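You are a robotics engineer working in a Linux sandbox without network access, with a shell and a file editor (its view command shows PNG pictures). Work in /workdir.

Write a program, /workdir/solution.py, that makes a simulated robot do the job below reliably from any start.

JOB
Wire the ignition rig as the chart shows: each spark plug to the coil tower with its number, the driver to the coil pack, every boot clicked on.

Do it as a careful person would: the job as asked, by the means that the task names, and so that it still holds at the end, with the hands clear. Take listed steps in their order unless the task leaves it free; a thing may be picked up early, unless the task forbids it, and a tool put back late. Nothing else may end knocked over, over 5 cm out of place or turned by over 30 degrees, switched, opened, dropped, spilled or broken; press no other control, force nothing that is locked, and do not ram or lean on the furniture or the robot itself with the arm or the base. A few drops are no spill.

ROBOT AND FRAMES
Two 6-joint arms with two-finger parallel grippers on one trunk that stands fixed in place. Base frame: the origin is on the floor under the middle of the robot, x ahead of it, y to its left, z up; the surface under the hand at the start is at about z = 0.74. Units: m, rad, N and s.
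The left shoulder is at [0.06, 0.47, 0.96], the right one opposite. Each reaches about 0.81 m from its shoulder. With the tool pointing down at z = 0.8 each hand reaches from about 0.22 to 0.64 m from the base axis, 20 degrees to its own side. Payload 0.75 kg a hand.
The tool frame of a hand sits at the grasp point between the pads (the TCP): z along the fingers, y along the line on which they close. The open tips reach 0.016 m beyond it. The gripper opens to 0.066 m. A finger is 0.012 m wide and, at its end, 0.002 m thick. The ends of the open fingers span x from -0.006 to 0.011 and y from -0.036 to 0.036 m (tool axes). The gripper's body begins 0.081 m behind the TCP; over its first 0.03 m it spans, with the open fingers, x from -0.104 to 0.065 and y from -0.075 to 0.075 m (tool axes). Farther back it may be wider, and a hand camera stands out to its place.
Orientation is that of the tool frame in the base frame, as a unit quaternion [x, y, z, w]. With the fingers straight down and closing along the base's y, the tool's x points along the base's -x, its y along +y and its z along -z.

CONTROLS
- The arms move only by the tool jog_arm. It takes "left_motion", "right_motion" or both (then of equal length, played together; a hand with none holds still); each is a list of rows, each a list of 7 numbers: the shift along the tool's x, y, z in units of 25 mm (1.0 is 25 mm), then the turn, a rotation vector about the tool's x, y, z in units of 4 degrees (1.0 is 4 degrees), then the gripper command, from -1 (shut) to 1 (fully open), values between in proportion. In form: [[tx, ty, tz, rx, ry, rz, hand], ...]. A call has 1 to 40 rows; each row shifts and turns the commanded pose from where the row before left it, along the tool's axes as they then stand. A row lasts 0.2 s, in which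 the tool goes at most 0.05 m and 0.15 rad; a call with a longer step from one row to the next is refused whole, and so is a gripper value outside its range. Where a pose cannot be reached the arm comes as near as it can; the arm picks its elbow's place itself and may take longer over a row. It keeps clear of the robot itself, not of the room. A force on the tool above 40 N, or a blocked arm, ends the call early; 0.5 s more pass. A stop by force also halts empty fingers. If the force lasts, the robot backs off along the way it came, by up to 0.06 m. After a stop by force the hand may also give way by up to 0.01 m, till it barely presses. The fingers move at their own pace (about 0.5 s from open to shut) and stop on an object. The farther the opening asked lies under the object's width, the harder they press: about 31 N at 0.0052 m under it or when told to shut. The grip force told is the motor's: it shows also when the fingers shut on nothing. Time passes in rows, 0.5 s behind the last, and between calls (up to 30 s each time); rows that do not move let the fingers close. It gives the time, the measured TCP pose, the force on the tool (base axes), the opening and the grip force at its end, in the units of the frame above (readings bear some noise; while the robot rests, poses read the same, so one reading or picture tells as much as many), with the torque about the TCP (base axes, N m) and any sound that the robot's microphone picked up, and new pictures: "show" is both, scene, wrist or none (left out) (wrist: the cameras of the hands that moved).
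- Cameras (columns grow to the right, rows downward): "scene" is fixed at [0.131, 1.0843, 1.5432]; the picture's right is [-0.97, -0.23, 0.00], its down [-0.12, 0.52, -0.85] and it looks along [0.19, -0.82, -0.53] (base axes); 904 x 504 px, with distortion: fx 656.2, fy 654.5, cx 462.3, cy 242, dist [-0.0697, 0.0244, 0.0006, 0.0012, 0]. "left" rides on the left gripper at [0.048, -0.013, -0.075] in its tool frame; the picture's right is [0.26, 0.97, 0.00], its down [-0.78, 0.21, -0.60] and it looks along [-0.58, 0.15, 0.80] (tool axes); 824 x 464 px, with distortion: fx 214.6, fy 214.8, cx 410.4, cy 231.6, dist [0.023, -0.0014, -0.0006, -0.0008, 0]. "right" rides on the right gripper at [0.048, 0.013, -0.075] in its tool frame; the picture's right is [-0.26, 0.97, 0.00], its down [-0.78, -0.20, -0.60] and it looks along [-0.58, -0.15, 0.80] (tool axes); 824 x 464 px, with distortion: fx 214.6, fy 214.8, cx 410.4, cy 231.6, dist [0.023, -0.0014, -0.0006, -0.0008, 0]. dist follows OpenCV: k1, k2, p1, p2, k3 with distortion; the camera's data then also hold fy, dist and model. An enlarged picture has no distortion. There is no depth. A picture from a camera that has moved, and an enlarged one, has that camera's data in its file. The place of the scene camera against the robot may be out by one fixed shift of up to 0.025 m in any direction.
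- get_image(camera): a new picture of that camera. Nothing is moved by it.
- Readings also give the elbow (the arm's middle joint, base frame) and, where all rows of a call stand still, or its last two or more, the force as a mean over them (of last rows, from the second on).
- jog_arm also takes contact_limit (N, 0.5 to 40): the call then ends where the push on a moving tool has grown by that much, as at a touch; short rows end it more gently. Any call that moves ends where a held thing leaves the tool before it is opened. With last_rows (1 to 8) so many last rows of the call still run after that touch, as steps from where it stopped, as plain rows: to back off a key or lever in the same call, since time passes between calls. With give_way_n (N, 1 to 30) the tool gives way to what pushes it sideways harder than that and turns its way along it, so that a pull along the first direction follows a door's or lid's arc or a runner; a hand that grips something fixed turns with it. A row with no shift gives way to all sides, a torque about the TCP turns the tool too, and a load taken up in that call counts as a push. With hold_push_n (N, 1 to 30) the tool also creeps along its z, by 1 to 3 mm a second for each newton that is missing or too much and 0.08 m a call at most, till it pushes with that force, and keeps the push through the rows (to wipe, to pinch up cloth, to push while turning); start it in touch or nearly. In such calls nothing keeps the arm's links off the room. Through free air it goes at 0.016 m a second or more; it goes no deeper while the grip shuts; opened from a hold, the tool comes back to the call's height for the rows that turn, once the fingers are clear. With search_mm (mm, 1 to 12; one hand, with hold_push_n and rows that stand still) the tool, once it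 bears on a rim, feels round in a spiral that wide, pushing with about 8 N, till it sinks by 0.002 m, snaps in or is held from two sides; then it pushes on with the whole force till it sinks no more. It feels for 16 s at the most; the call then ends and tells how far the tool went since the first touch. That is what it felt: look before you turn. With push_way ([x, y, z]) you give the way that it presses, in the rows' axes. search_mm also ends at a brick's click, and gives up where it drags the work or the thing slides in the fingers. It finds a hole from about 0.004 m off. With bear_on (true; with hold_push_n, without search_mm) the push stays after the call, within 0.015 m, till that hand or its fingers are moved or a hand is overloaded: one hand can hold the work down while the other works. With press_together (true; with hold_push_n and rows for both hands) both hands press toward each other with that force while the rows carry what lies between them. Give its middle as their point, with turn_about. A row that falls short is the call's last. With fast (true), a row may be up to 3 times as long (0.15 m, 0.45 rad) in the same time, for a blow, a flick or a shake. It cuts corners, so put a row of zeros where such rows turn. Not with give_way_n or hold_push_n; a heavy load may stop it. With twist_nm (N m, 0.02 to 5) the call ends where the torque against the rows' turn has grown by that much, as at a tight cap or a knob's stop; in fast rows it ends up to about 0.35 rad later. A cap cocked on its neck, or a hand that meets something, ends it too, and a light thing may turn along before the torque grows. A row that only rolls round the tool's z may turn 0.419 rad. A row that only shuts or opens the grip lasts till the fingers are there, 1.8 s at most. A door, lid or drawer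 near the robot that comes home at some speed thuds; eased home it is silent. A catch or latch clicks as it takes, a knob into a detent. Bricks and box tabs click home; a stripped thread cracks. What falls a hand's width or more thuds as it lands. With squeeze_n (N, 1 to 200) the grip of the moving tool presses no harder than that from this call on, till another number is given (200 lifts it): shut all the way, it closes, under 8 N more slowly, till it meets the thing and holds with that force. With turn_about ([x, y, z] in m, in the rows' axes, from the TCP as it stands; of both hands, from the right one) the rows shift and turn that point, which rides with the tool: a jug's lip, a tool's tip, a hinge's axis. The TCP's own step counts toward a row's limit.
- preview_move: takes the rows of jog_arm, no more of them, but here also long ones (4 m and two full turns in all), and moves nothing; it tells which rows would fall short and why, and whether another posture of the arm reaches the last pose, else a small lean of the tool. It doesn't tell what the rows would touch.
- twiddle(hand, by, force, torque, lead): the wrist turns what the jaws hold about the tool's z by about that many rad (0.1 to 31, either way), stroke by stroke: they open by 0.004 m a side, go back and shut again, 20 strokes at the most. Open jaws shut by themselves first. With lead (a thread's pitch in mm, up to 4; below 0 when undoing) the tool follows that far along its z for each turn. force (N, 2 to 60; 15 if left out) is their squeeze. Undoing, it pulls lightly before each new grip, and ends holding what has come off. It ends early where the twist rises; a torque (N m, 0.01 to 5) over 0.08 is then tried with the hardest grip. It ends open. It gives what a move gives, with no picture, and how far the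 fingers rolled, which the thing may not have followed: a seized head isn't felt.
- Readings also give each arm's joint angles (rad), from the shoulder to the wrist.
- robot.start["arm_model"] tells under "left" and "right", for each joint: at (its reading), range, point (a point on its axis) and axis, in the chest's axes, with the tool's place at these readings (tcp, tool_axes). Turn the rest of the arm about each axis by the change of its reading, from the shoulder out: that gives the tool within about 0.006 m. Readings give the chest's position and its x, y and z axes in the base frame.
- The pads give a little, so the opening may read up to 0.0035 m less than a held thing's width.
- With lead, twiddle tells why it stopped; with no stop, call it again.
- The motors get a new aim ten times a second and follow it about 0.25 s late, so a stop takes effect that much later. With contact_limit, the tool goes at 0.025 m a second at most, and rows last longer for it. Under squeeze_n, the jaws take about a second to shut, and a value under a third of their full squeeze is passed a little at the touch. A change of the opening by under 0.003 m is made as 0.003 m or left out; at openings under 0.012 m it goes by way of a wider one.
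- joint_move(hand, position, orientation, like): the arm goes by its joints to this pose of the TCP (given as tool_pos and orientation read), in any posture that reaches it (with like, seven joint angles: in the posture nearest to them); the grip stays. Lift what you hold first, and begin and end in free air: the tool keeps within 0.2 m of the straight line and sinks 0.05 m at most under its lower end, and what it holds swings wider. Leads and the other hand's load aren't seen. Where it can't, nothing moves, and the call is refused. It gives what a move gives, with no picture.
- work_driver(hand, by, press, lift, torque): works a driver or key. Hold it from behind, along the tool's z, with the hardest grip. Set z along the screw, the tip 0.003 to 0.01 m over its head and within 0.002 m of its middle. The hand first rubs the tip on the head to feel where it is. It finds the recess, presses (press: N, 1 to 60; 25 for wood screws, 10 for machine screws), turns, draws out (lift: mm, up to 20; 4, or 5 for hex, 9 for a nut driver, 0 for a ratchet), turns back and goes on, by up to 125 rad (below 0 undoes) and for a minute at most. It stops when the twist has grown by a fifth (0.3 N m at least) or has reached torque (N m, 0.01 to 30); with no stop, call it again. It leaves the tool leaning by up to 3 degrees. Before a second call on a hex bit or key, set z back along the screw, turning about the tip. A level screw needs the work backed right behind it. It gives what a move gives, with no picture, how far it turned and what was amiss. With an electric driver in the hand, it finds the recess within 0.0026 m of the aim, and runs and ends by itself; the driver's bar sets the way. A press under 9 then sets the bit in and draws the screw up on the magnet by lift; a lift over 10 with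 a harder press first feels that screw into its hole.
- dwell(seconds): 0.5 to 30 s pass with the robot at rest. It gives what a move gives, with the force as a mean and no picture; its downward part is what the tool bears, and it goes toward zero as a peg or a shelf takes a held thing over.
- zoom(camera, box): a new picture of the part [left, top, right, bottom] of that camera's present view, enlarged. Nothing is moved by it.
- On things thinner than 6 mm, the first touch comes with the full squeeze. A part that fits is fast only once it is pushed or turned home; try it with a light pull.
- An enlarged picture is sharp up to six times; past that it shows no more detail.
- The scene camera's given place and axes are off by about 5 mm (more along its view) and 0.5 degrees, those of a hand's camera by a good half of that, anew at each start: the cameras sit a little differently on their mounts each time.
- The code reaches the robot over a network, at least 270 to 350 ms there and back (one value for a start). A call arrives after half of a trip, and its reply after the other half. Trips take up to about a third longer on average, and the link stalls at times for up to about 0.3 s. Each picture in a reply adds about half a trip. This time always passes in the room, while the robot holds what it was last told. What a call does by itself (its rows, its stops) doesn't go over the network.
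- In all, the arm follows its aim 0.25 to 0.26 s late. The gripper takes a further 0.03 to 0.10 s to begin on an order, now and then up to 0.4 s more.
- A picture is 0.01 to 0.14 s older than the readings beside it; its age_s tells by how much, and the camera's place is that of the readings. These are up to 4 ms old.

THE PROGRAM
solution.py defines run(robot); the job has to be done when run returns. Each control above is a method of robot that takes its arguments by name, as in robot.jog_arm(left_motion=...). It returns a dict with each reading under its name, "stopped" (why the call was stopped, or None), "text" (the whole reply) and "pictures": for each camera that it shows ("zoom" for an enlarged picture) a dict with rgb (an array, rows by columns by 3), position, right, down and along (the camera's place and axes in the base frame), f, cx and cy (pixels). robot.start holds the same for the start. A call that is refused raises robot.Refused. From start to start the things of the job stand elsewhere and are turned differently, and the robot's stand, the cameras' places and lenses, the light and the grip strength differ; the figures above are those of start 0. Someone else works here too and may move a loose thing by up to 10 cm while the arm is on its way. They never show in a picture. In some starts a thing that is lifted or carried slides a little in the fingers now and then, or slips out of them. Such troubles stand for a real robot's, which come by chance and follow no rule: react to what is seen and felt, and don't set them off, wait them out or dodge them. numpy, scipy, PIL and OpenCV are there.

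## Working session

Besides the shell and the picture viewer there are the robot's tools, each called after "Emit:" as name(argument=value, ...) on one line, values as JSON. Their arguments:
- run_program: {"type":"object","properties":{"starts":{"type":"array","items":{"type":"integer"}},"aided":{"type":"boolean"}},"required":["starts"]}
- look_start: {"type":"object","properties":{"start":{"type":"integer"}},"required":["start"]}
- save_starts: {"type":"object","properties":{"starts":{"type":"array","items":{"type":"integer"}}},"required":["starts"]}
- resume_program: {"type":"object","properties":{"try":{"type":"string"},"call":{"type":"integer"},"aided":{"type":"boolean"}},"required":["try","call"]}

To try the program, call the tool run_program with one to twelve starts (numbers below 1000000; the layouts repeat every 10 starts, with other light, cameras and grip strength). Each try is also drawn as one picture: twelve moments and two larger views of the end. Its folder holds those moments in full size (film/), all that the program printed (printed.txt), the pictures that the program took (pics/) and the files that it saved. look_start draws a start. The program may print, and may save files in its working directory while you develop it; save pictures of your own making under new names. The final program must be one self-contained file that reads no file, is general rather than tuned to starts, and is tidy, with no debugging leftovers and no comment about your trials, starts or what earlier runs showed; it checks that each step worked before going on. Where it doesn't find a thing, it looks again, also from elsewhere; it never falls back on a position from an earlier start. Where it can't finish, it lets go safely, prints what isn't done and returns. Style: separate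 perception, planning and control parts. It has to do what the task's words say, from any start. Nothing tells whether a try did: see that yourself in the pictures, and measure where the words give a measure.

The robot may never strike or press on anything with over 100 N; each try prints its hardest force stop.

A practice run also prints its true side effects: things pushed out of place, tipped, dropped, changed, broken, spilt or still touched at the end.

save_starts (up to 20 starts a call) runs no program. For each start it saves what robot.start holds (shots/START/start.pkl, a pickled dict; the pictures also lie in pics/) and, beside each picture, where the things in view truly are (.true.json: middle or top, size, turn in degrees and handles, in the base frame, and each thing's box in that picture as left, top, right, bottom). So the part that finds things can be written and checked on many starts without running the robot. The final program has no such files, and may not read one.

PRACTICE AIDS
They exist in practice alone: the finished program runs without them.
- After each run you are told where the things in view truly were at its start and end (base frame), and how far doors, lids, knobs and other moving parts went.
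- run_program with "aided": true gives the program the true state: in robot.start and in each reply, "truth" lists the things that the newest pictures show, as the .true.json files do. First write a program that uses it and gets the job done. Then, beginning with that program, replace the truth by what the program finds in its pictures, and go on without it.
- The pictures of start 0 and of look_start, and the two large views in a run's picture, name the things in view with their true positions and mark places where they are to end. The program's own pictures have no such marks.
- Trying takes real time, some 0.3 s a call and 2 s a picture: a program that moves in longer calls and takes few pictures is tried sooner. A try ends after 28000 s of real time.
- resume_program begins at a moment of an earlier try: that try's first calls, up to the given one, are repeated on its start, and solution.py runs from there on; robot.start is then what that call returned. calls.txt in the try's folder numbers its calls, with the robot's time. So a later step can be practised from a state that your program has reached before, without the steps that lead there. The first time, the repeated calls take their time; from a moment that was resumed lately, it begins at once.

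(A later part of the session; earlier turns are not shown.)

```bash
cd /workdir && cat src/g_planning.py src/m_arm.py
```

```text
# ======================================================================================
# Planning
# ======================================================================================
# reach is a function that gives an arm's joint angles for a tool frame, or None.

FULL_OPENING, FINGER_TIP = 0.066, 0.0153
DOWN = np.diag([-1.0, 1.0, -1.0])
FINGER = np.array([(-0.073, -0.022, 0.022, 0.028),  # tool z, least x, most x, thickness
                   (-0.045, -0.028, 0.029, 0.027),
                   (0.0, -0.010, 0.014, 0.010),
                   (FINGER_TIP, -0.0035, 0.007, 0.002)])
HAND_BOXES = [((-0.02, -0.075, -0.097), (0.02, 0.075, -0.073)),    # rail
              ((0.02, -0.026, -0.092), (0.066, 0.026, -0.068)),    # camera
              ((-0.118, -0.026, -0.14), (-0.03, 0.026, -0.095))]   # bracket


def leaning(pitch, yaw=0.0, roll=0.0):
    """The tool's axes when it points ahead by pitch and to the left by roll (degrees)."""
    return Rotation.from_euler("ZXY", [yaw, roll, -pitch], degrees=True).as_matrix() @ DOWN


def resting(side, height=0.15):
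    return Frame(DOWN, (-0.16, 0.36 * side, height))


def around_post(post):
    """Points of the rig that a picture must hold to show where a post is."""
    return TIPS[post] + [(0, -0.07, 0), (0, 0.07, 0), (0.05, 0, 0.04), (0.03, 0, BENCH_Z)]


def finger_section(z):
    return [np.interp(z, FINGER[:, 0], column) for column in FINGER[:, 1:].T]


@functools.cache
def hand_points(opening):
    """Points all over the hand, in the tool's frame."""
    points = []
    for z in np.linspace(FINGER[0, 0], FINGER_TIP, 16):
        low, high, thick = finger_section(z)
        points += [(x, side * (opening / 2 + out), z)
                   for x in np.linspace(low, high, 6) for out in (0, thick / 2, thick) for side in (1, -1)]
    for low, high in HAND_BOXES:
        points += itertools.product(*[np.linspace(a, b, int((b - a) / 0.014) + 2) for a, b in zip(low, high)])
    return np.array(points)


def rig_clearance(points, filled):
    """The least distance of any point from the rig and the boots on the filled posts."""
    boxes = norm(np.maximum(RIG_BOXES[:, 0] - points[:, None], points[:, None] - RIG_BOXES[:, 1]).clip(0))
    x, off_axis = points[:, :1], norm(points[:, None, 1:] - TIPS[:, 1:])
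    fat, full = 0.003 * (np.arange(len(TIPS)) >= COIL_IN), np.isin(np.arange(len(TIPS)), list(filled))
    rods = [(np.where(full, -0.05, 0.0), np.where(full, 0.009, 0.005) + fat), (STEM_LENGTH, 0.010 + fat)]
    return min(boxes.min(), *(np.hypot((start - x).clip(0), (off_axis - radius).clip(0)).min()
                              for start, radius in rods))


def strain(q):
    """How poorly a posture lends itself to fine work."""
    if q is None:
        return np.inf
    return 3 * max(1.5 - q[2], 0) ** 2 + 10 * max(0.7 - q[4], 0) ** 2 + 20 * max(abs(q[5]) - 2.7, 0) ** 2


@dataclass(frozen=True)
class Grip:
    """A way of taking a boot; angles in degrees."""
    pitch: float
    roll: float
    turn: float = 0.0
    behind_mouth: float = BARREL_MIDDLE
    aside: float = 0.0

    def opening(self, kind):
        slant = np.radians(self.turn)
        across = kind.boot_radius if self.behind_mouth < BOOT_LENGTH else kind.wire_radius + 0.002
        return round(2 * across / abs(np.cos(slant)) + 0.012 * abs(np.tan(slant)) + 0.007, 4)

    def bite(self, kind):
        """How far the fingers get past the boot's axis without going below its underside."""
        roll = np.radians(self.roll)
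        room = kind.boot_radius - 0.0005 - (self.opening(kind) / 2 + 0.001) * abs(np.sin(roll))
        return min(room / np.cos(roll), 0.008)

    def frame(self, boot, back=0.0):
        """The tool's frame in this grip, or drawn back from it on the way in."""
        axes, bite = leaning(self.pitch), self.bite(boot.kind) if boot.post is None else 0.008
        lowest = min((axes @ (x, 0, FINGER_TIP))[2] for x in FINGER[-1, 1:3])
        depth = (lowest + bite) / axes[2, 2]
        slant = Rotation.from_euler("ZX", [self.turn, self.roll], degrees=True).as_matrix()
        return (boot.frame() @ Frame(slant, -self.behind_mouth * X) @ Frame(axes, (0, self.aside, back))
                @ Frame(p=-depth * Z))

    def pinch(self, boot, wires):
        """From 0 to 1: how far another wire would get under or between the fingers."""
        x, y, z = self.frame(boot).inv()(wires).T
        low, high, _ = finger_section(z)
        inside = np.min([x - low + 0.002, high + 0.002 - x, FINGER_TIP + 0.0035 - z,
                         self.opening(boot.kind) / 2 + 0.002 - np.abs(y)], axis=0)
        return float(np.clip(inside.max(initial=0) / 0.003, 0, 1))


SEATING_GRIPS = [Grip(pitch, roll) for pitch in (30, 24, 35) for roll in (0, 8, -8, 15, -15, 22, -22, 32, -32)]
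SHIFTING_GRIPS = [Grip(pitch, roll, way + slant, behind)
                  for pitch in (0, 18, -18, 35, -35) for roll in (0, 12, -12, 24, -24) for way in (0, 180)
                  for slant, behind in ((0, BARREL_MIDDLE), (25, 0.022), (-25, 0.022), (0, 0.028),
                                        (0, 0.056), (45, 0.062), (-45, 0.062))]


def choose_grip(reach, boot, grips, filled, wires=np.zeros((0, 3)), failed=()):
    """The best of these grips with its cost; the grip is None if none will do."""
    best, least = None, np.inf
    for grip in grips:
        bite = grip.bite(boot.kind) if boot.post is None else 0.008
        cost = ((0.008 - bite) / 0.005) ** 2 + abs(grip.pitch - grips[0].pitch) / 40 + abs(grip.roll) / 100
        cost += abs(np.sin(np.radians(grip.turn))) + 30 * abs(grip.behind_mouth - BARREL_MIDDLE)
        cost += 0.8 * sum((grip.roll, grip.turn) == (other.roll, other.turn) for other in failed)
        if bite < 0.003 or cost >= least:
            continue
        frames = [grip.frame(boot, back) for back in (0.0, 0.03)]
        cost += 0.6 * max(strain(reach(frame)) for frame in frames)
        if cost >= least:
            continue
        hand = hand_points(grip.opening(boot.kind))
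        for along, aside in itertools.product((0, -0.004, 0.006), (0, 0.002, -0.002)) if len(wires) else [(0, 0)]:
            fine = replace(grip, behind_mouth=grip.behind_mouth + along, aside=aside)
            total = cost + 40 * abs(along) + 100 * abs(aside) + 3 * fine.pinch(boot, wires)
            if total < least:
                room = min(rig_clearance(fine.frame(boot, back)(hand), filled) for back in (0.0, 0.015, 0.03))
                total += 2 * max(1 - room / 0.010, 0) ** 2
                if room > 0.002 and total < least:
                    best, least = fine, total
    return best, least


def fit_to_seat(held):
    """Whether a boot (in the tool's axes) lies so in the fingers that it can be pushed on."""
    behind_mouth = held.mouth[0] / min(held.axis[0], -1e-3)
    depth = held.mouth[2] - behind_mouth * held.axis[2]
    return (15 < np.degrees(np.arcsin(held.axis[2])) < 43 and abs(held.axis[1]) < 0.25
            and 0.0075 < behind_mouth < 0.031 and depth < 0.0175)


def holding_frame(held, mouth, yaw=0.0, roll=0.0, dip=0.0):
    """The tool frame that holds a boot's mouth at this place, level unless it dips."""
    turn = Rotation.from_euler("ZXY", [yaw, roll, dip], degrees=True).as_matrix()
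    return Frame(turn, mouth) @ held.frame(-Z).inv()


def carrying_frame(reach, held, mouth, yaw):
    """The easiest tool frame that holds a boot's mouth at this place, about level."""
    ways = [(holding_frame(held, mouth, yaw, roll, dip), (roll / 40) ** 2 + (dip / 30) ** 2)
            for roll in range(-40, 41, 10) for dip in (0, 10, 20)]
    return min(ways, key=lambda way: strain(reach(way[0])) + way[1])[0]


def seating_roll(reach, held, post, filled):
    """The roll about a post at which the arm pushes a boot on best."""
    def cost(roll):
        frames = [holding_frame(held, TIPS[post] + x * X, 0, roll) for x in (-0.03, SEAT_DEPTH + 0.005)]
        room = rig_clearance(frames[1](hand_points(0.034)), set(filled) - {post})
        return max(strain(reach(frame)) for frame in frames) + (roll / 60) ** 2 + 5 * max(1 - room / 0.005, 0)
    return min(range(-40, 41, 5), key=cost)


def distance_to_segment(points, start, end):
    share = np.clip((points - start) @ (end - start) / max(norm(end - start) ** 2, 1e-9), 0, 1)
    return norm(points - start - np.multiply.outer(share, end - start))


def places_to_lay(boot, wish, bench, anchor=None):
    """Places on the bench for a boot, the clearest near the wish first, within its wire's length."""
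    level, places = BENCH_Z + boot.kind.boot_radius, []
    pivot = boot.middle - 0.25 * boot.axis if anchor is None else anchor - 0.12 * X
    others = np.array([b.middle for b in bench.free() if norm(b.middle - boot.middle) > 0.02]).reshape(-1, 3)
    for shift in itertools.product(np.arange(-0.12, 0.121, 0.015), repeat=2):
        middle = np.r_[wish[:2] + shift, level]
        if not (BENCH_FRONT + 0.04 < middle[0] < -0.045 and abs(middle[1]) < 0.54):
            continue
        if anchor is not None and norm(middle - anchor) > boot.kind.wire_length - 0.03:
            continue
        axis = unit((middle - pivot) * (1, 1, 0))
        room = bench.clutter.query(middle + np.outer((-0.015, 0, 0.015), axis))[0].min()
        swept = distance_to_segment(others, middle - 0.25 * axis, middle).min(initial=1.0)
        cost = norm(shift) / 0.06 + 4 * max(1 - room / 0.035, 0) + 2 * max(1 - swept / 0.04, 0)
        places.append((cost, Boot(boot.kind, middle + BARREL_MIDDLE * axis, axis)))
    return [place for _, place in sorted(places, key=lambda pair: pair[0])]


def side_of(boot):
    """1 for a boot that is the left hand's to take, -1 for the right hand's."""
    return 1 if boot.middle[1] + 0.15 * boot.axis[1] > 0.03 else -1


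def room_beside_loop(boot, pair):
    """How far the hand that takes a boot stays outside the loop of a lead on these posts."""
    side = side_of(boot)
    needed = np.interp(boot.middle[0], (-0.17, -0.10, -0.03), (0.05, 0.11, 0.13))
    return side * boot.middle[1] - max(side * POST_Y[list(pair)]) - needed


def next_boots(boots):
    """The boots to begin a lead with, those first that later loops would be in the way of."""
    surplus = sum(map(side_of, boots))
    order = sorted(boots, key=lambda boot: room_beside_loop(boot, (PLUGS[2], TOWERS[2])))
    if surplus:  # an end is hidden: the outermost boot opposite draws it out
        outermost = max(boots, key=lambda boot: np.sign(surplus) * boot.middle[1])
        order.sort(key=lambda boot: boot is not outermost)
    return order


def next_pair(pairs, boots):
    """The pair of posts whose loop hinders the boots that are left the least."""
    def hindrance(pair):
        covered = sum(min(max(0.02 - room_beside_loop(boot, pair), 0), 0.12) for boot in boots)
        return covered + 0.02 * np.ptp(POST_Y[list(pair)]) + 0.05 * POST_Y[pair[0]]
    return min(pairs, key=hindrance)


def displacements(before, after):
    """Pairwise distances between two lists of boots, a turn counting as some way too."""
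    return np.array([[np.hypot(norm(a.middle - b.middle), 0.03 * norm(a.axis - b.axis)) for a in after]
                     for b in before]).reshape(len(before), len(after))


def follower(before, after, pulled, pull, stretched):
    """The boot that followed when its lead's other end was pulled; None if that is unclear."""
    ways, moved = displacements(before, after), np.full(len(after), 0.7 * pull)
    rows, columns = linear_sum_assignment(np.minimum(ways, 0.08))
    moved[columns] = np.where(ways[rows, columns] < 0.08, ways[rows, columns], 0.7 * pull)
    slack = np.array([pulled.kind.span - norm(boot.mouth - pulled.mouth) for boot in after])
    cost = ((moved - pull) / (0.3 * pull)) ** 2 + np.minimum(slack / 0.015, 2.5) ** 2
    order = np.argsort(cost)
    if not len(order) or moved[order[0]] < 0.3 * pull or not -0.03 < slack[order[0]] < (0.25 if stretched else 0.035):
        return None
    rivals = [index for index in order[1:] if moved[index] > 0.3 * pull]
    return None if rivals and cost[rivals[0]] < cost[order[0]] + 3 else after[order[0]]


def newcomer(known, boots, last_seen, anchor):
    """Of these boots, the one that is none of the known ones and hangs on the anchor."""
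    def cost(boot):
        ways = np.minimum(displacements(known, [other for other in boots if other is not boot]), 0.15)
        return ways[linear_sum_assignment(ways)].sum() + 0.3 * norm(boot.middle - last_seen)
    return min((boot for boot in boots if norm(boot.mouth - anchor) < boot.kind.span), key=cost, default=None)


# ======================================================================================
# Control: arms and cameras
# ======================================================================================


class StepFailed(Exception):
    """A step did not work out; the message says which."""


class Link:
    """Passes calls on to the robot and counts the clicks that it hears."""

    def __init__(self, robot):
        self.robot, self.start, self.clicks = robot, robot.start, 0

    def call(self, control, **arguments):
        try:
            reply = getattr(self.robot, control)(**arguments)
        except self.robot.Refused as refusal:
            raise StepFailed(f"{control} was refused: {refusal}") from refusal
        self.clicks += any(sound in str(reply.get("heard")) for sound in ("snap", "click"))
        return reply


class Arm:
    """One arm's state in the rig's frame, and its motor aims, which allow for joint friction."""

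    STIFFNESS = np.array([190.0, 110.0, 380.0, 48.0, 50.0, 10.0])  # N m per rad

    def __init__(self, link, hand, calibration):
        self.link, self.hand, self.side, self.calibration = link, hand, SIDE[hand], calibration
        self.kinematics = calibration.kinematics[hand]
        self.lag_rising = np.array([0.003, 0.012, 0.010, 0.004, 0.004, 0.004])
        self.lag_falling = -np.array([0.003, 0.024, 0.012, 0.004, 0.004, 0.004])
        self.opening, self.held = FULL_OPENING, None
        self.take(link.start)
        self.aim, self.trim = self.q.copy(), np.zeros(6)

    def take(self, reply):
        """Take over the readings of a reply."""
        q = np.array(reply[self.hand + "_joint angles"], float)[Kinematics.MOVING]
        tool, jacobian = self.kinematics.jacobian(q)
        weighted = jacobian.T * np.repeat([50.0, 0.5], 3)
        miss = tool.to(read_tool(reply, self.hand))
        self.q = q + np.linalg.solve(weighted @ jacobian + np.eye(6), weighted @ miss)
        self.width = reply[self.hand + "_grip_width"]
        self.force = self.calibration.rig.R.T @ reply[self.hand + "_wrist_force"]

    def tool_at(self, q):
        """The tool's true frame, trimmed by the latest close look at the rig."""
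        return self.calibration.tool(self.hand, q).moved(self.trim[:3], self.trim[3:])

    @property
    def tool(self):
        return self.tool_at(self.q)

    @property
    def carried(self):
        """The held boot in the rig's frame."""
        return self.held.seen_from(self.tool.inv())

    def solve(self, tool):
        """Joint readings of an easy posture for a true tool frame, or None."""
        q = self.calibration.joints(self.hand, tool.moved(-self.trim[:3], -self.trim[3:]))
        return q if q is not None and self.kinematics.is_easy(q) else None

    def nearest(self, tool):
        """This tool frame, drawn in toward the shoulder till the arm reaches it."""
        shoulder = self.calibration.rig.inv()(self.kinematics.points[1])
        inward = unit((shoulder - tool.p) * (1, 1, 0))
        near = (tool.moved(inward * shift) for shift in np.arange(0, 0.25, 0.01))
        return next((frame for frame in near if self.solve(frame) is not None), tool)

    def path_to(self, goals, step):
        """Joint readings that take the tool along straight lines through the goals."""
        path, start = [self.q], self.tool
        for goal in goals:
            first, last = path[-1], self.solve(goal)
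            if last is None:
                raise StepFailed(f"the {self.hand} arm does not reach")
            count = int(max(norm(goal.p - start.p), np.abs(last - first).max() / 4) / step) + 1
            for share in np.arange(1, count + 1) / count:
                rough = first + share * (last - first)
                q = self.solve(Frame(self.tool_at(rough).R, start.p + share * (goal.p - start.p)))
                path.append(rough if q is None else q)
            start = goal

    def aims_along(self, path):
        """Aims that lead a joint path by what each joint trails in its direction."""
        lag, aims = self.aim - self.q, []
        for change, q in zip(np.diff(path, axis=0), path[1:]):
            lag = np.where(change > 6e-4, self.lag_rising, np.where(change < -6e-4, self.lag_falling, lag))
            aims.append(q + lag)
        return aims

    def learn_lag(self, change):
        most = np.array([0.007, 0.036, 0.018, 0.009, 0.009, 0.009])
        lag = np.clip(self.aim - self.q, -most, most)
        share = np.where(np.abs(change) > 0.004, 0.7, 0.4)
        self.lag_rising += (change > 6e-4) * share * (lag - self.lag_rising)
        self.lag_falling += (change < -6e-4) * share * (lag - self.lag_falling)

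    def row_aims(self, aims):
        """The present aim and these, with so many between that each step fits a row."""
        steps = [self.aim]
        for aim in aims:
            way = self.kinematics.forward(steps[-1]).to(self.kinematics.forward(aim))
            count = int(max(norm(way[:3]) / 0.042, norm(way[3:]) / 0.13, np.abs(aim - steps[-1]).max() / 0.2))
            steps += list(np.linspace(steps[-1], aim, count + 2)[1:])
        return np.array(steps)

    def rows(self, steps, count, rest):
        """Rows for jog_arm: these steps spread over count rows, then rest rows standing still."""
        times = np.r_[np.linspace(0, len(steps) - 1, count + 1), [len(steps)] * rest]
        joints = np.column_stack([np.interp(times, np.arange(len(steps)), joint) for joint in steps.T])
        frames = [self.kinematics.forward(q) for q in joints]
        moves = [before.inv() @ after for before, after in zip(frames, frames[1:])]
        grip = 2 * self.opening / FULL_OPENING - 1
        return [np.r_[move.p / 0.025, np.degrees(rotvec(move.R)) / 4, grip].tolist() for move in moves]

    def move(self, *goals, step=0.03, rest=0):
        move_together({self: goals}, step, rest)

    def settle(self, goal, within=0.001, tries=4):
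        """Correct what is left after a move."""
        for _ in range(tries):
            if norm(goal.p - self.tool.p) < within:
                break
            self.move(goal, step=0.005)

    def give_per_newton(self, way):
        """How far each joint must be aimed ahead to push with one newton along this way."""
        return (self.calibration.rig.R @ way) @ self.kinematics.jacobian(self.q)[1][:3] / self.STIFFNESS

    def relax(self):
        """Stop pushing."""
        send({self: [self.q + (self.lag_rising + self.lag_falling) / 2]})

    def set_opening(self, opening):
        self.opening = opening
        send({self: []}, rest=3)


def send(aims, rest=0):
    """Command arms through lists of joint aims; gives why they stopped, or None."""
    steps = {arm: arm.row_aims(aims[arm]) for arm in aims}
    count = max(map(len, steps.values())) - 1
    rows = {arm.hand + "_motion": arm.rows(steps[arm], count, rest) for arm in aims}
    for first in range(0, count + rest, 40):
        reply = next(iter(aims)).link.call("jog_arm", **{name: rows[name][first:first + 40] for name in rows})
        for arm in aims:
            arm.take(reply)
            arm.aim = arm.q.copy() if reply["stopped"] else steps[arm][-1]
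        if reply["stopped"]:
            return reply["stopped"]
    return None


def move_together(goals, step=0.03, rest=0):
    """Move each arm through its list of tool frames."""
    paths = {arm: arm.path_to(goals[arm], step) for arm in goals}
    stopped = send({arm: arm.aims_along(paths[arm]) for arm in paths}, rest)
    if stopped:
        raise StepFailed(f"a move was cut short: {stopped}")
    for arm, path in paths.items():
        arm.learn_lag(path[-1] - path[-2])


class Cameras:
    """Takes pictures whose frames are given in the rig's frame."""

    def __init__(self, link, calibration, arms):
        self.link, self.calibration, self.arms = link, calibration, arms
        self.lenses, self.labels = link.start["pictures"], Labels()

    def frame(self, name):
        if name == "scene":
            return self.calibration.camera(name, None)
        return self.arms[name].tool @ self.calibration.mount(name)

    def look(self, name, points, margin=0.0):
        """An enlarged picture that just holds these points."""
        lens = self.lenses[name]
        size = np.array(lens["rgb"].shape[1::-1], float)
        local = self.frame(name).inv()(np.atleast_2d(points))
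        flat = local[:, :2] / np.maximum(local[:, 2:], 0.02)
        square = np.minimum(np.sum(flat ** 2, axis=1, keepdims=True), 5.0)
        k1, k2 = lens["dist"][:2] if lens.get("dist") is not None else (0.0, 0.0)
        pixels = (lens["cx"], lens["cy"]) + lens["f"] * flat * (1 + k1 * square + k2 * square ** 2)
        border = margin * lens["f"] / np.maximum(local[:, 2:], 0.02)
        low, high = (pixels - border).min(axis=0).clip(0, size), (pixels + border).max(axis=0).clip(0, size)
        half = size / 2 * np.clip(((high - low) / size).max(), 1 / 6, 1)
        middle = np.clip((low + high) / 2, half, size - half)
        box = np.rint(np.r_[middle - half, middle + half]).astype(int).tolist()
        view = View(self.link.call("zoom", camera=name, box=box)["pictures"]["zoom"])
        if name in self.arms:
            arm = self.arms[name]
            q = arm.kinematics.inverse(view.frame @ self.calibration.mounts[name].inv(), arm.q)
            arm.q = arm.q if q is None else q
        view.frame = self.frame(name)
        return view

    def sight_rig(self, name, points, margin=0.02):
        """Look at a part of the rig and set the camera's frame right by it; the view or None."""
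        view, arm = self.look(name, points, margin), self.arms.get(name)
        seen = self.calibration.sight(name, arm.q if arm else None, Colours(view))
        if seen is None:
            return None
        view.frame = seen
        self.labels.collect(view)
        if arm:
            arm.trim = self.calibration.tool(name, arm.q).to(seen @ self.calibration.mount(name).inv())
        return view
```

```bash
cd /workdir && cat src/o_handling.py src/z_job.py
```

```text
# ======================================================================================
# Control: taking, laying down and seating a boot
# ======================================================================================

TRAVEL_HEIGHT = 0.075


def rise(arm):
    """Draw the hand up and away from the rig, to where it passes over everything."""
    tool = arm.tool
    if tool.p[2] < TRAVEL_HEIGHT - 0.01:
        back = tool.moved(0.03 * unit(np.cross(np.cross(tool.R[:, 1], Z), tool.R[:, 1])))
        above = Frame(back.R, (min(back.p[0], back.p[0] / 2 - 0.015), back.p[1], max(back.p[2], TRAVEL_HEIGHT)))
        arm.move(arm.nearest(back), arm.nearest(above), step=0.012)
    arm.trim = np.zeros(6)


def withdraw(arm):
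    """Bring an empty hand to its resting place."""
    rise(arm)
    arm.move(resting(arm.side), step=0.04)


def look_at_boot(arm, cameras, boot, margin, within):
    """The boot as the hand's camera now shows it, with the picture."""
    colours = Colours(cameras.look(arm.hand, boot.middle - 0.008 * boot.axis, margin))
    found = [fit_boot(colours, boot, 0.004)]
    if found[0].match < 0.75:
        found += find_boots(colours, boot.kind, boot.middle[2])
    found = [other for other in found if other.match > 0.45
             and norm(other.middle - boot.middle) < within and other.axis @ boot.axis > 0.5]
    if not found:
        raise StepFailed(f"a {boot.kind.name} boot is no longer where it was")
    return max(found, key=lambda other: other.match - 10 * norm(other.middle - boot.middle)), colours


def feel_and_see_held(arm, cameras):
    """Measure how the boot lies in the fingers; whether it is there, held by its barrel alone."""
    kind, best = arm.held.kind, None
    if not -0.0045 < arm.width - 2 * kind.boot_radius < 0.0015:
        return False
    view = cameras.look(arm.hand, arm.carried.frame()([(0, 0, 0), (-BOOT_LENGTH, 0, 0)]), 0.02)
    view.frame = cameras.calibration.mount(arm.hand)
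    colours, frame = Colours(view), arm.held.frame(-Z)
    for slide, tip in sorted(itertools.product((0, 0.007, -0.007, 0.014), (0, 0.2, -0.2, 0.4, -0.4)),
                             key=lambda start: abs(start[0]) + abs(start[1]) / 30):
        axis = frame.R @ rot(Y * tip) @ X
        found = fit_boot(colours, Boot(kind, arm.held.middle + (BARREL_MIDDLE + slide) * axis, axis), 0.004)
        best = found if best is None or found.match > best.match else best
        if best.match > 0.68:
            break
    if best.match < 0.35 or abs(best.middle[1]) > 0.005:
        return False
    arm.held = best
    return True


def require_good_hold(arm, cameras):
    if not (feel_and_see_held(arm, cameras) and fit_to_seat(arm.held)):
        raise StepFailed(f"the boot slipped in the {arm.hand} hand")


def grasp(arm, cameras, boot, grips, filled, failed, within=0.022):
    """Close the hand on a boot with the best of these grips; whether any of them will do."""
    grip, _ = choose_grip(arm.solve, boot, grips, filled, failed=failed)
    if grip is None:
        return False
    wires = np.zeros((0, 3))
    if boot.post is None:
        rise(arm)
        arm.opening = 0.05
        high = grip.frame(boot, 0.03)
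        arm.move(arm.nearest(high.moved(Z * max(TRAVEL_HEIGHT - high.p[2], 0.05))), rest=1)
        boot, colours = look_at_boot(arm, cameras, boot, 0.045 + within, within)
        wires = lead_points(colours, boot)
        wires = wires[norm(wires - boot.middle) < 0.07]
        grip, _ = choose_grip(arm.solve, boot, grips, filled, wires, failed)
        if grip is None:
            return False
        if norm(arm.tool.to(grip.frame(boot))[3:]) > 0.25:
            arm.move(arm.nearest(Frame(grip.frame(boot).R, arm.tool.p)))
    failed.append(grip)
    arm.opening = grip.opening(boot.kind)
    arm.move(grip.frame(boot, 0.03), step=0.015)
    arm.move(grip.frame(boot, 0.019), step=0.004, rest=1)
    boot, _ = look_at_boot(arm, cameras, boot, 0.032, 0.008)
    for back in (0.013, 0.006, 0.0):
        arm.move(grip.frame(boot, back), step=0.003)
    arm.settle(grip.frame(boot), 0.002, tries=1)
    arm.set_opening(0.0)
    arm.held = boot.seen_from(replace(grip, aside=0.0, turn=180 * round(grip.turn / 180)).frame(boot))
    return True


def let_go(arm):
    arm.relax()
    arm.set_opening(min(max(arm.width, 0.012) + 0.010, FULL_OPENING))
    arm.held = None


def lay_down(arm, places, partner=None):
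    """Lay the held boot on the first of these places that the arm reaches, and give that place.

    partner is the arm that holds the lead's other end; it gives way as far as needed.
    """
    hold = arm.carried.frame().inv() @ arm.tool
    for place in places:
        down = (place.frame() @ hold).moved(0.0015 * Z)
        over = down.moved(0.025 * Z)
        if arm.solve(down) is None or arm.solve(over) is None:
            continue
        if partner is not None:
            line = place.mouth - partner.carried.mouth
            short = norm(line) - place.kind.span + 0.02
            if short > 0:
                partner.move(partner.nearest(partner.tool.moved(short * unit(line * (1, 1, 0)))), step=0.015)
        tool = arm.tool
        if tool.p[2] < -0.02:
            clear = tool.moved((0, 0, 0.008)).moved((min(-0.03 - tool.p[0], 0), 0, 0.004))
            arm.move(arm.nearest(tool.moved(0.006 * Z)), arm.nearest(clear), over, step=0.01)
        else:
            rise(arm)
            arm.move(arm.nearest(Frame(over.R, (*over.p[:2], arm.tool.p[2]))), over, step=0.02)
        arm.move(down, step=0.006)
        let_go(arm)
        rise(arm)
        return place
    raise StepFailed("there is no place to lay a boot down")


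def push_home(arm, post, frame_at):
    """Push the held boot along its post, a little harder each time it sticks, till it clicks."""
    clicks, depth, gained, light = arm.link.clicks, arm.carried.mouth[0], 0.001, [0, 3, 4]
    for _ in range(60):
        on_line, ahead = (arm.solve(frame_at(depth + more)) for more in (0.0, 0.001))
        if on_line is None or ahead is None:
            break
        give = arm.give_per_newton(X)
        push = give[light] @ (arm.aim - arm.q)[light] / (give[light] @ give[light])
        if push > (27 if depth > 0.005 else 9) or depth > SEAT_DEPTH + 0.008:
            break
        step = 0.45 * (on_line - arm.q) + (0.5 + 700 * gained) * (ahead - on_line) + 1.2 * give
        if norm(arm.force) > 31:  # the elbow's friction counts toward the robot's force limit
            step[1:3] = arm.give_per_newton(unit(arm.force))[1:3] * (norm(arm.force) - 29)
        if send({arm: [arm.aim + step]}) or arm.link.clicks > clicks:
            break
        gained, depth = np.clip(arm.carried.mouth[0] - depth, 0, 0.0015), arm.carried.mouth[0]
    depth = arm.carried.mouth[0]
    arm.relax()
    return depth


def line_up(arm, cameras, post, filled):
    """Bring the held boot's mouth over the tip of a post; gives the tool's frame by depth."""
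    roll = seating_roll(arm.solve, arm.held, post, filled)
    frame_at = lambda depth, up=0.0: holding_frame(arm.held, TIPS[post] + (depth, 0, up), 0, roll)
    if arm.carried.post == post:
        return frame_at
    if norm(arm.carried.mouth - TIPS[post]) > 0.045:
        rise(arm)
        arm.move(frame_at(-0.035, 0.06), step=0.02)
        require_good_hold(arm, cameras)
    arm.move(frame_at(-0.035), step=0.012)
    for depth in (-0.027, -0.020):
        arm.move(frame_at(depth), step=0.004, rest=1)
    cameras.sight_rig(arm.hand, around_post(post))
    require_good_hold(arm, cameras)
    for depth in (-0.014, -0.009, -0.005, -0.002, 0.001, 0.004):
        arm.move(frame_at(depth), step=0.003)
    return frame_at


def see_post(arm, cameras, post):
    """The boot on a post, from close by; None if there is none."""
    cameras.sight_rig(arm.hand, around_post(post))
    colours = Colours(cameras.look(arm.hand, TIPS[post] - 0.012 * X, 0.034))
    found = [fit_boot(colours, Boot(kind_for(post), TIPS[post] + depth * X, X), 0.004)
             for depth in (SEAT_DEPTH, 0.009, 0.004)]
    boot = max(found, key=lambda boot: boot.match)
    return boot if boot.match > 0.45 and boot.post == post else None


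def is_home(boot):
    return boot is not None and boot.mouth[0] > SEAT_DEPTH - 0.0018


def seat(arm, cameras, post, filled):
    """Click the held boot onto a post, let go of it, and see that it sits."""
    failed = []
    for _ in range(5):
        frame_at, clicks = line_up(arm, cameras, post, filled), arm.link.clicks
        push_home(arm, post, frame_at)
        if arm.link.clicks == clicks:
            seen = feel_and_see_held(arm, cameras)
            if seen and not (arm.carried.post == post and arm.carried.mouth[0] > 0.008):
                arm.move(arm.tool.moved(-0.025 * X), step=0.005)
                continue
        let_go(arm)
        arm.move(arm.tool @ Frame(p=-0.04 * Z), step=0.01, rest=1)
        boot = see_post(arm, cameras, post)
        if boot is None:
            raise StepFailed("a boot did not stay on its post")
        if is_home(boot) and (arm.link.clicks > clicks or failed):
            return
        if not grasp(arm, cameras, boot, SEATING_GRIPS, set(filled) - {post}, failed):
            break
        require_good_hold(arm, cameras)
    raise StepFailed("a boot did not click on")


# ======================================================================================
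# Control: the job
# ======================================================================================


class Job:
    """Wires the rig lead by lead, going by what it sees after each step."""

    MOST_SETBACKS = 25

    def __init__(self, robot):
        self.link = Link(robot)
        self.calibration = Calibration(robot.start)
        self.arms = {hand: Arm(self.link, hand, self.calibration) for hand in HANDS}
        self.left, self.right = self.arms.values()
        self.cameras = Cameras(self.link, self.calibration, self.arms)
        self.pairs, self.clicked, self.checked = [], set(), False
        self.bench, self.bystanders, self.last_held = None, [], {}
        self.setbacks, self.troubled = 0, []

    def work(self):
        find_rig(self.link, self.calibration, self.arms, self.cameras)
        for arm in self.arms.values():
            calibrate(arm, self.cameras)
        self.pairs = [*read_numbers(self.arms, self.cameras).items(), (COIL_IN, DRIVER)]
        upset = False
        while not self.checked:
            try:
                if upset:
                    self.recover()
                upset = False
                self.next_step()
            except StepFailed as failure:
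                upset, self.setbacks = True, self.setbacks + 1
                if self.setbacks > self.MOST_SETBACKS:
                    raise
                print(f"Trying again: {failure}.")

    def next_step(self):
        open_pairs = [pair for pair in self.pairs if not self.clicked.intersection(pair)]
        halves = [(post, other) for pair in self.pairs for post, other in (pair, pair[::-1])
                  if other in self.clicked and post not in self.clicked]
        if halves:
            self.finish_lead(*halves[0])
        elif any(plug in PLUGS for plug, _ in open_pairs):
            self.begin_plug_lead([pair for pair in open_pairs if pair[0] in PLUGS])
        elif open_pairs:
            self.begin_driver_lead()
        else:
            self.checked = self.look_round()

    def arm_for(self, post):
        return self.left if post in PLUGS else self.right

    def other(self, arm):
        return self.right if arm is self.left else self.left

    def look_round(self):
        """Survey the bench with both hands; whether the posts are as they were thought to be."""
        for arm in self.arms.values():
            rise(arm)
        self.bench = survey([self.left, self.right], self.cameras, (0.0, -0.07, 0.07)[self.setbacks % 3])
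        doubtful = [post for post in range(len(TIPS))
                    if (not is_home(self.bench.on_post(post)) if post in self.clicked else self.bench.on_post(post))]
        before = set(self.clicked)
        for post in doubtful:
            self.check_post(post)
        return self.clicked == before

    def check_post(self, post):
        """Look at a post from close by, and press on a boot that is not quite home."""
        arm = self.arm_for(post)
        withdraw(self.other(arm))
        station = Frame(leaning(24, 0, -15 * arm.side), TIPS[post] + (-0.02, 0.015 * arm.side, 0.06))
        arm.move(arm.nearest(station.moved(0.05 * Z)), arm.nearest(station), rest=1)
        boot = see_post(arm, self.cameras, post)
        if not (post in self.clicked and is_home(boot)):
            self.clicked.discard(post)
            if boot is not None and grasp(arm, self.cameras, boot, SEATING_GRIPS, self.clicked, []):
                require_good_hold(arm, self.cameras)
                self.click_on(arm, post)
        withdraw(arm)

    def click_on(self, arm, post):
        seat(arm, self.cameras, post, self.clicked)
        self.clicked.add(post)
        withdraw(arm)

    def take(self, arm, boot, anchor=None):
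        """Get a boot into the hand ready for seating, first shifting it if it lies badly."""
        partner = self.other(arm) if self.other(arm).held else None
        failed, within = [], 0.022
        for _ in range(4):
            if grasp(arm, self.cameras, boot, SEATING_GRIPS, self.clicked, failed, within):
                if feel_and_see_held(arm, self.cameras) and fit_to_seat(arm.held):
                    return
            elif not grasp(arm, self.cameras, boot, SHIFTING_GRIPS, self.clicked, failed, within):
                break
            boot, within = arm.carried, 0.035
            if arm.width < 0.003:
                let_go(arm)
                continue
            wish = boot.middle + 0.05 * boot.axis
            wish[0] = np.clip(wish[0], BENCH_FRONT + 0.07, -0.08)
            handy = (place for place in places_to_lay(boot, wish, self.bench, anchor)
                     if choose_grip(arm.solve, place, SEATING_GRIPS[:5], self.clicked)[1] < 1.2)
            boot, failed = lay_down(arm, handy, partner), []
        raise StepFailed(f"a {boot.kind.name} boot could not be taken")

    def begin_plug_lead(self, pairs):
        """Take both ends of a blue lead, carry them to a pair of posts and seat the plug's."""
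        if not (self.left.held or self.right.held):
            if not self.look_round() or self.clear_the_posts():
                return
            boots = next_boots(self.bench.free(PLUG_LEAD))
            if not boots:
                raise StepFailed("no free blue boot was found")
            boot = min(boots, key=lambda b: sum(norm(b.middle - place) < 0.06 for place in self.troubled))
            self.troubled.append(boot.middle)
            self.bystanders = [other for other in boots if other is not boot]
            self.take(self.left if side_of(boot) > 0 else self.right, boot)
        for arm in self.arms.values():
            if not arm.held:
                self.take_other_end(self.other(arm))
        self.troubled = []
        plug, tower = next_pair(pairs, self.bystanders)
        self.carry(plug, tower)
        self.click_on(self.left, plug)

    def take_other_end(self, holder):
        """Pull at the held end of a lead, see which boot follows, and take that one."""
        arm, side, pull = self.other(holder), holder.side, 0.035
        if holder.carried.mouth[2] > 0.03 or side * holder.carried.axis[1] < 0.5:
            rise(holder)
            for height in (0.06, BENCH_Z + 0.035):
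                holder.move(carrying_frame(holder.solve, holder.held, (-0.14, 0.03 + 0.28 * side, height), 85 * side),
                            step=0.015)
        far_side = lambda bench: [boot for boot in bench.free(PLUG_LEAD)
                                  if norm(boot.middle - holder.carried.middle) > 0.25]
        before = far_side(survey([arm], self.cameras))
        for tug in range(4):
            boot = holder.carried
            goal = boot.mouth + pull * unit(boot.axis * (1, 1, 0) + side * Y)
            goal[0], goal[2] = np.clip(goal[0], BENCH_FRONT + 0.04, -0.035), BENCH_Z + 0.025 + 0.015 * tug
            holder.move(holder.nearest(holder.tool.moved(0.006 * Z)),
                        holder.nearest(holder.tool.moved(goal - boot.mouth)), step=0.008)
            bench = survey([arm], self.cameras)
            after = far_side(bench)
            mate = follower(before, after, holder.carried, pull, stretched=tug > 0)
            if mate is not None:
                self.bystanders = [other for other in self.bystanders if side_of(other) == side]
                self.bystanders += [other for other in after if other is not mate and side_of(other) != side]
                self.bench = bench
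                return self.take(arm, mate)
            before = after
        self.put_away(holder)
        raise StepFailed("the other end of a lead was not made out")

    def carry(self, plug, tower):
        """Lift both ends and bring them round before their posts, the right one waiting aside."""
        tops = {}
        for arm in self.arms.values():
            tool = arm.tool
            inward = 0.012 * unit(self.other(arm).tool.p - tool.p)
            back = tool.moved(0.03 * unit(np.cross(np.cross(tool.R[:, 1], Z), tool.R[:, 1])))
            tops[arm] = [arm.nearest(back), arm.nearest(Frame(back.R, (min(back.p[0], back.p[0] / 2 - 0.015),
                                                                       back.p[1], TRAVEL_HEIGHT)).moved(inward))]
        move_together(tops, 0.012)
        middle = (POST_Y[plug] + POST_Y[tower]) / 2
        ends = {self.left: POST_Y[plug] + 0.02, self.right: min(POST_Y[tower], POST_Y[plug] - 0.28)}
        move_together({arm: [carrying_frame(arm.solve, arm.held, (-0.07, middle + 0.25 * arm.side, 0.10), 50 * arm.side)]
                       for arm in ends}, 0.02)
        move_together({arm: [carrying_frame(arm.solve, arm.held, (-0.045, ends[arm], 0.07), 0)] for arm in ends}, 0.02)

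    def finish_lead(self, post, other):
        """Seat the second end of a lead, picking it up first if it is not in the hand."""
        arm = self.arm_for(post)
        if not arm.held:
            if not self.look_round():
                return
            known = self.bystanders if kind_for(post) is PLUG_LEAD else []
            boots = self.bench.free(kind_for(post))
            boot = newcomer(known, boots, self.last_held.get(arm, TIPS[post]), TIPS[other])
            if boot is None or displacements(known, [boot]).min(initial=1.0) < 0.012:
                raise StepFailed("the loose end of a lead was not found")
            withdraw(self.other(arm))
            self.take(arm, boot, TIPS[other])
        self.click_on(arm, post)

    def clear_the_posts(self):
        """Draw the yellow lead aside if it lies on the rig; whether that was needed."""
        boots = self.bench.free(DRIVER_LEAD)
        if not any(boot.middle[2] > -0.015 and boot.middle[0] > -0.04 for boot in boots):
            return False
        self.draw_driver_lead(min(boots, key=lambda boot: boot.middle[1]), 0.09)
        return True

    def draw_driver_lead(self, boot, way):
        """Draw the yellow lead to the right by one of its boots."""
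        if not grasp(self.right, self.cameras, boot, SHIFTING_GRIPS, self.clicked, []):
            raise StepFailed("the yellow lead could not be drawn out")
        wish = np.array([np.clip(boot.middle[0], -0.16, -0.07), max(boot.middle[1] - way, -0.53)])
        lay_down(self.right, places_to_lay(boot, wish, self.bench))

    def begin_driver_lead(self):
        """Draw the yellow lead out from under the blue ones and seat its left end."""
        if not self.look_round():
            return
        boots = sorted(self.bench.free(DRIVER_LEAD), key=lambda boot: boot.middle[1])
        if not boots:
            raise StepFailed("the yellow lead was not found")
        withdraw(self.left)
        if boots[0].middle[1] > -0.47 and boots[0].axis[1] < 0 and (len(boots) < 2 or boots[-1].middle[1] > -0.16):
            return self.draw_driver_lead(boots[0], 0.35)
        self.take(self.right, boots[-1])
        self.click_on(self.right, COIL_IN if len(boots) > 1 or boots[0].axis[1] > 0 else DRIVER)

    def put_away(self, arm):
        """Lay the held boot down on its hand's side of the bench."""
        boot, partner = arm.carried, self.other(arm) if self.other(arm).held else None
        anchor = next((TIPS[other] for pair in self.pairs for post, other in (pair, pair[::-1])
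                       if other in self.clicked and post not in self.clicked), None)
        wish = np.array([np.clip(boot.middle[0], -0.2, -0.1), arm.side * max(arm.side * boot.middle[1], 0.26)])
        outward = Boot(boot.kind, boot.mouth, boot.axis if abs(boot.axis[1]) > 0.7 else arm.side * Y)
        self.last_held[arm] = lay_down(arm, places_to_lay(outward, wish, self.bench, anchor), partner).middle

    def recover(self):
        """After a setback: keep what is held well, lay down what is held badly, and get clear."""
        for arm in self.arms.values():
            arm.relax()
            if arm.held:
                self.last_held[arm] = arm.carried.middle
                well = feel_and_see_held(arm, self.cameras) and fit_to_seat(arm.held)
                if arm.width < 0.003 or arm.carried.post is not None or (not well and arm.tool.p[2] < -0.025):
                    let_go(arm)
                elif not well or (arm.held.kind is DRIVER_LEAD and not self.clicked & {COIL_IN, DRIVER}):
                    self.put_away(arm)
            if not arm.held:
                withdraw(arm)

    def stand_back(self):
        """Leave nothing in the hands, and the hands clear of the work."""
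        for arm in self.arms.values():
            for step in (self.put_away, let_go, withdraw) if arm.held else (withdraw,):
                with contextlib.suppress(StepFailed):
                    step(arm)

    def undone(self):
        names = {COIL_IN: "the coil pack's input", DRIVER: "the driver"}
        names.update({post: f"spark plug {count + 1} from the left" for count, post in enumerate(PLUGS)})
        names.update({post: f"coil tower {count + 1} from the left" for count, post in enumerate(TOWERS)})
        return [names[post] for post in sorted(names) if post not in self.clicked] or ["the final check"]


def run(robot):
    job = Job(robot)
    try:
        job.work()
        print("The rig is wired: all ten boots clicked on and were seen to sit home.")
    except StepFailed as failure:
        print(f"Stopped because {failure}. Not done: {', '.join(job.undone())}.")
    if job.calibration.sightings:
        job.stand_back()
```

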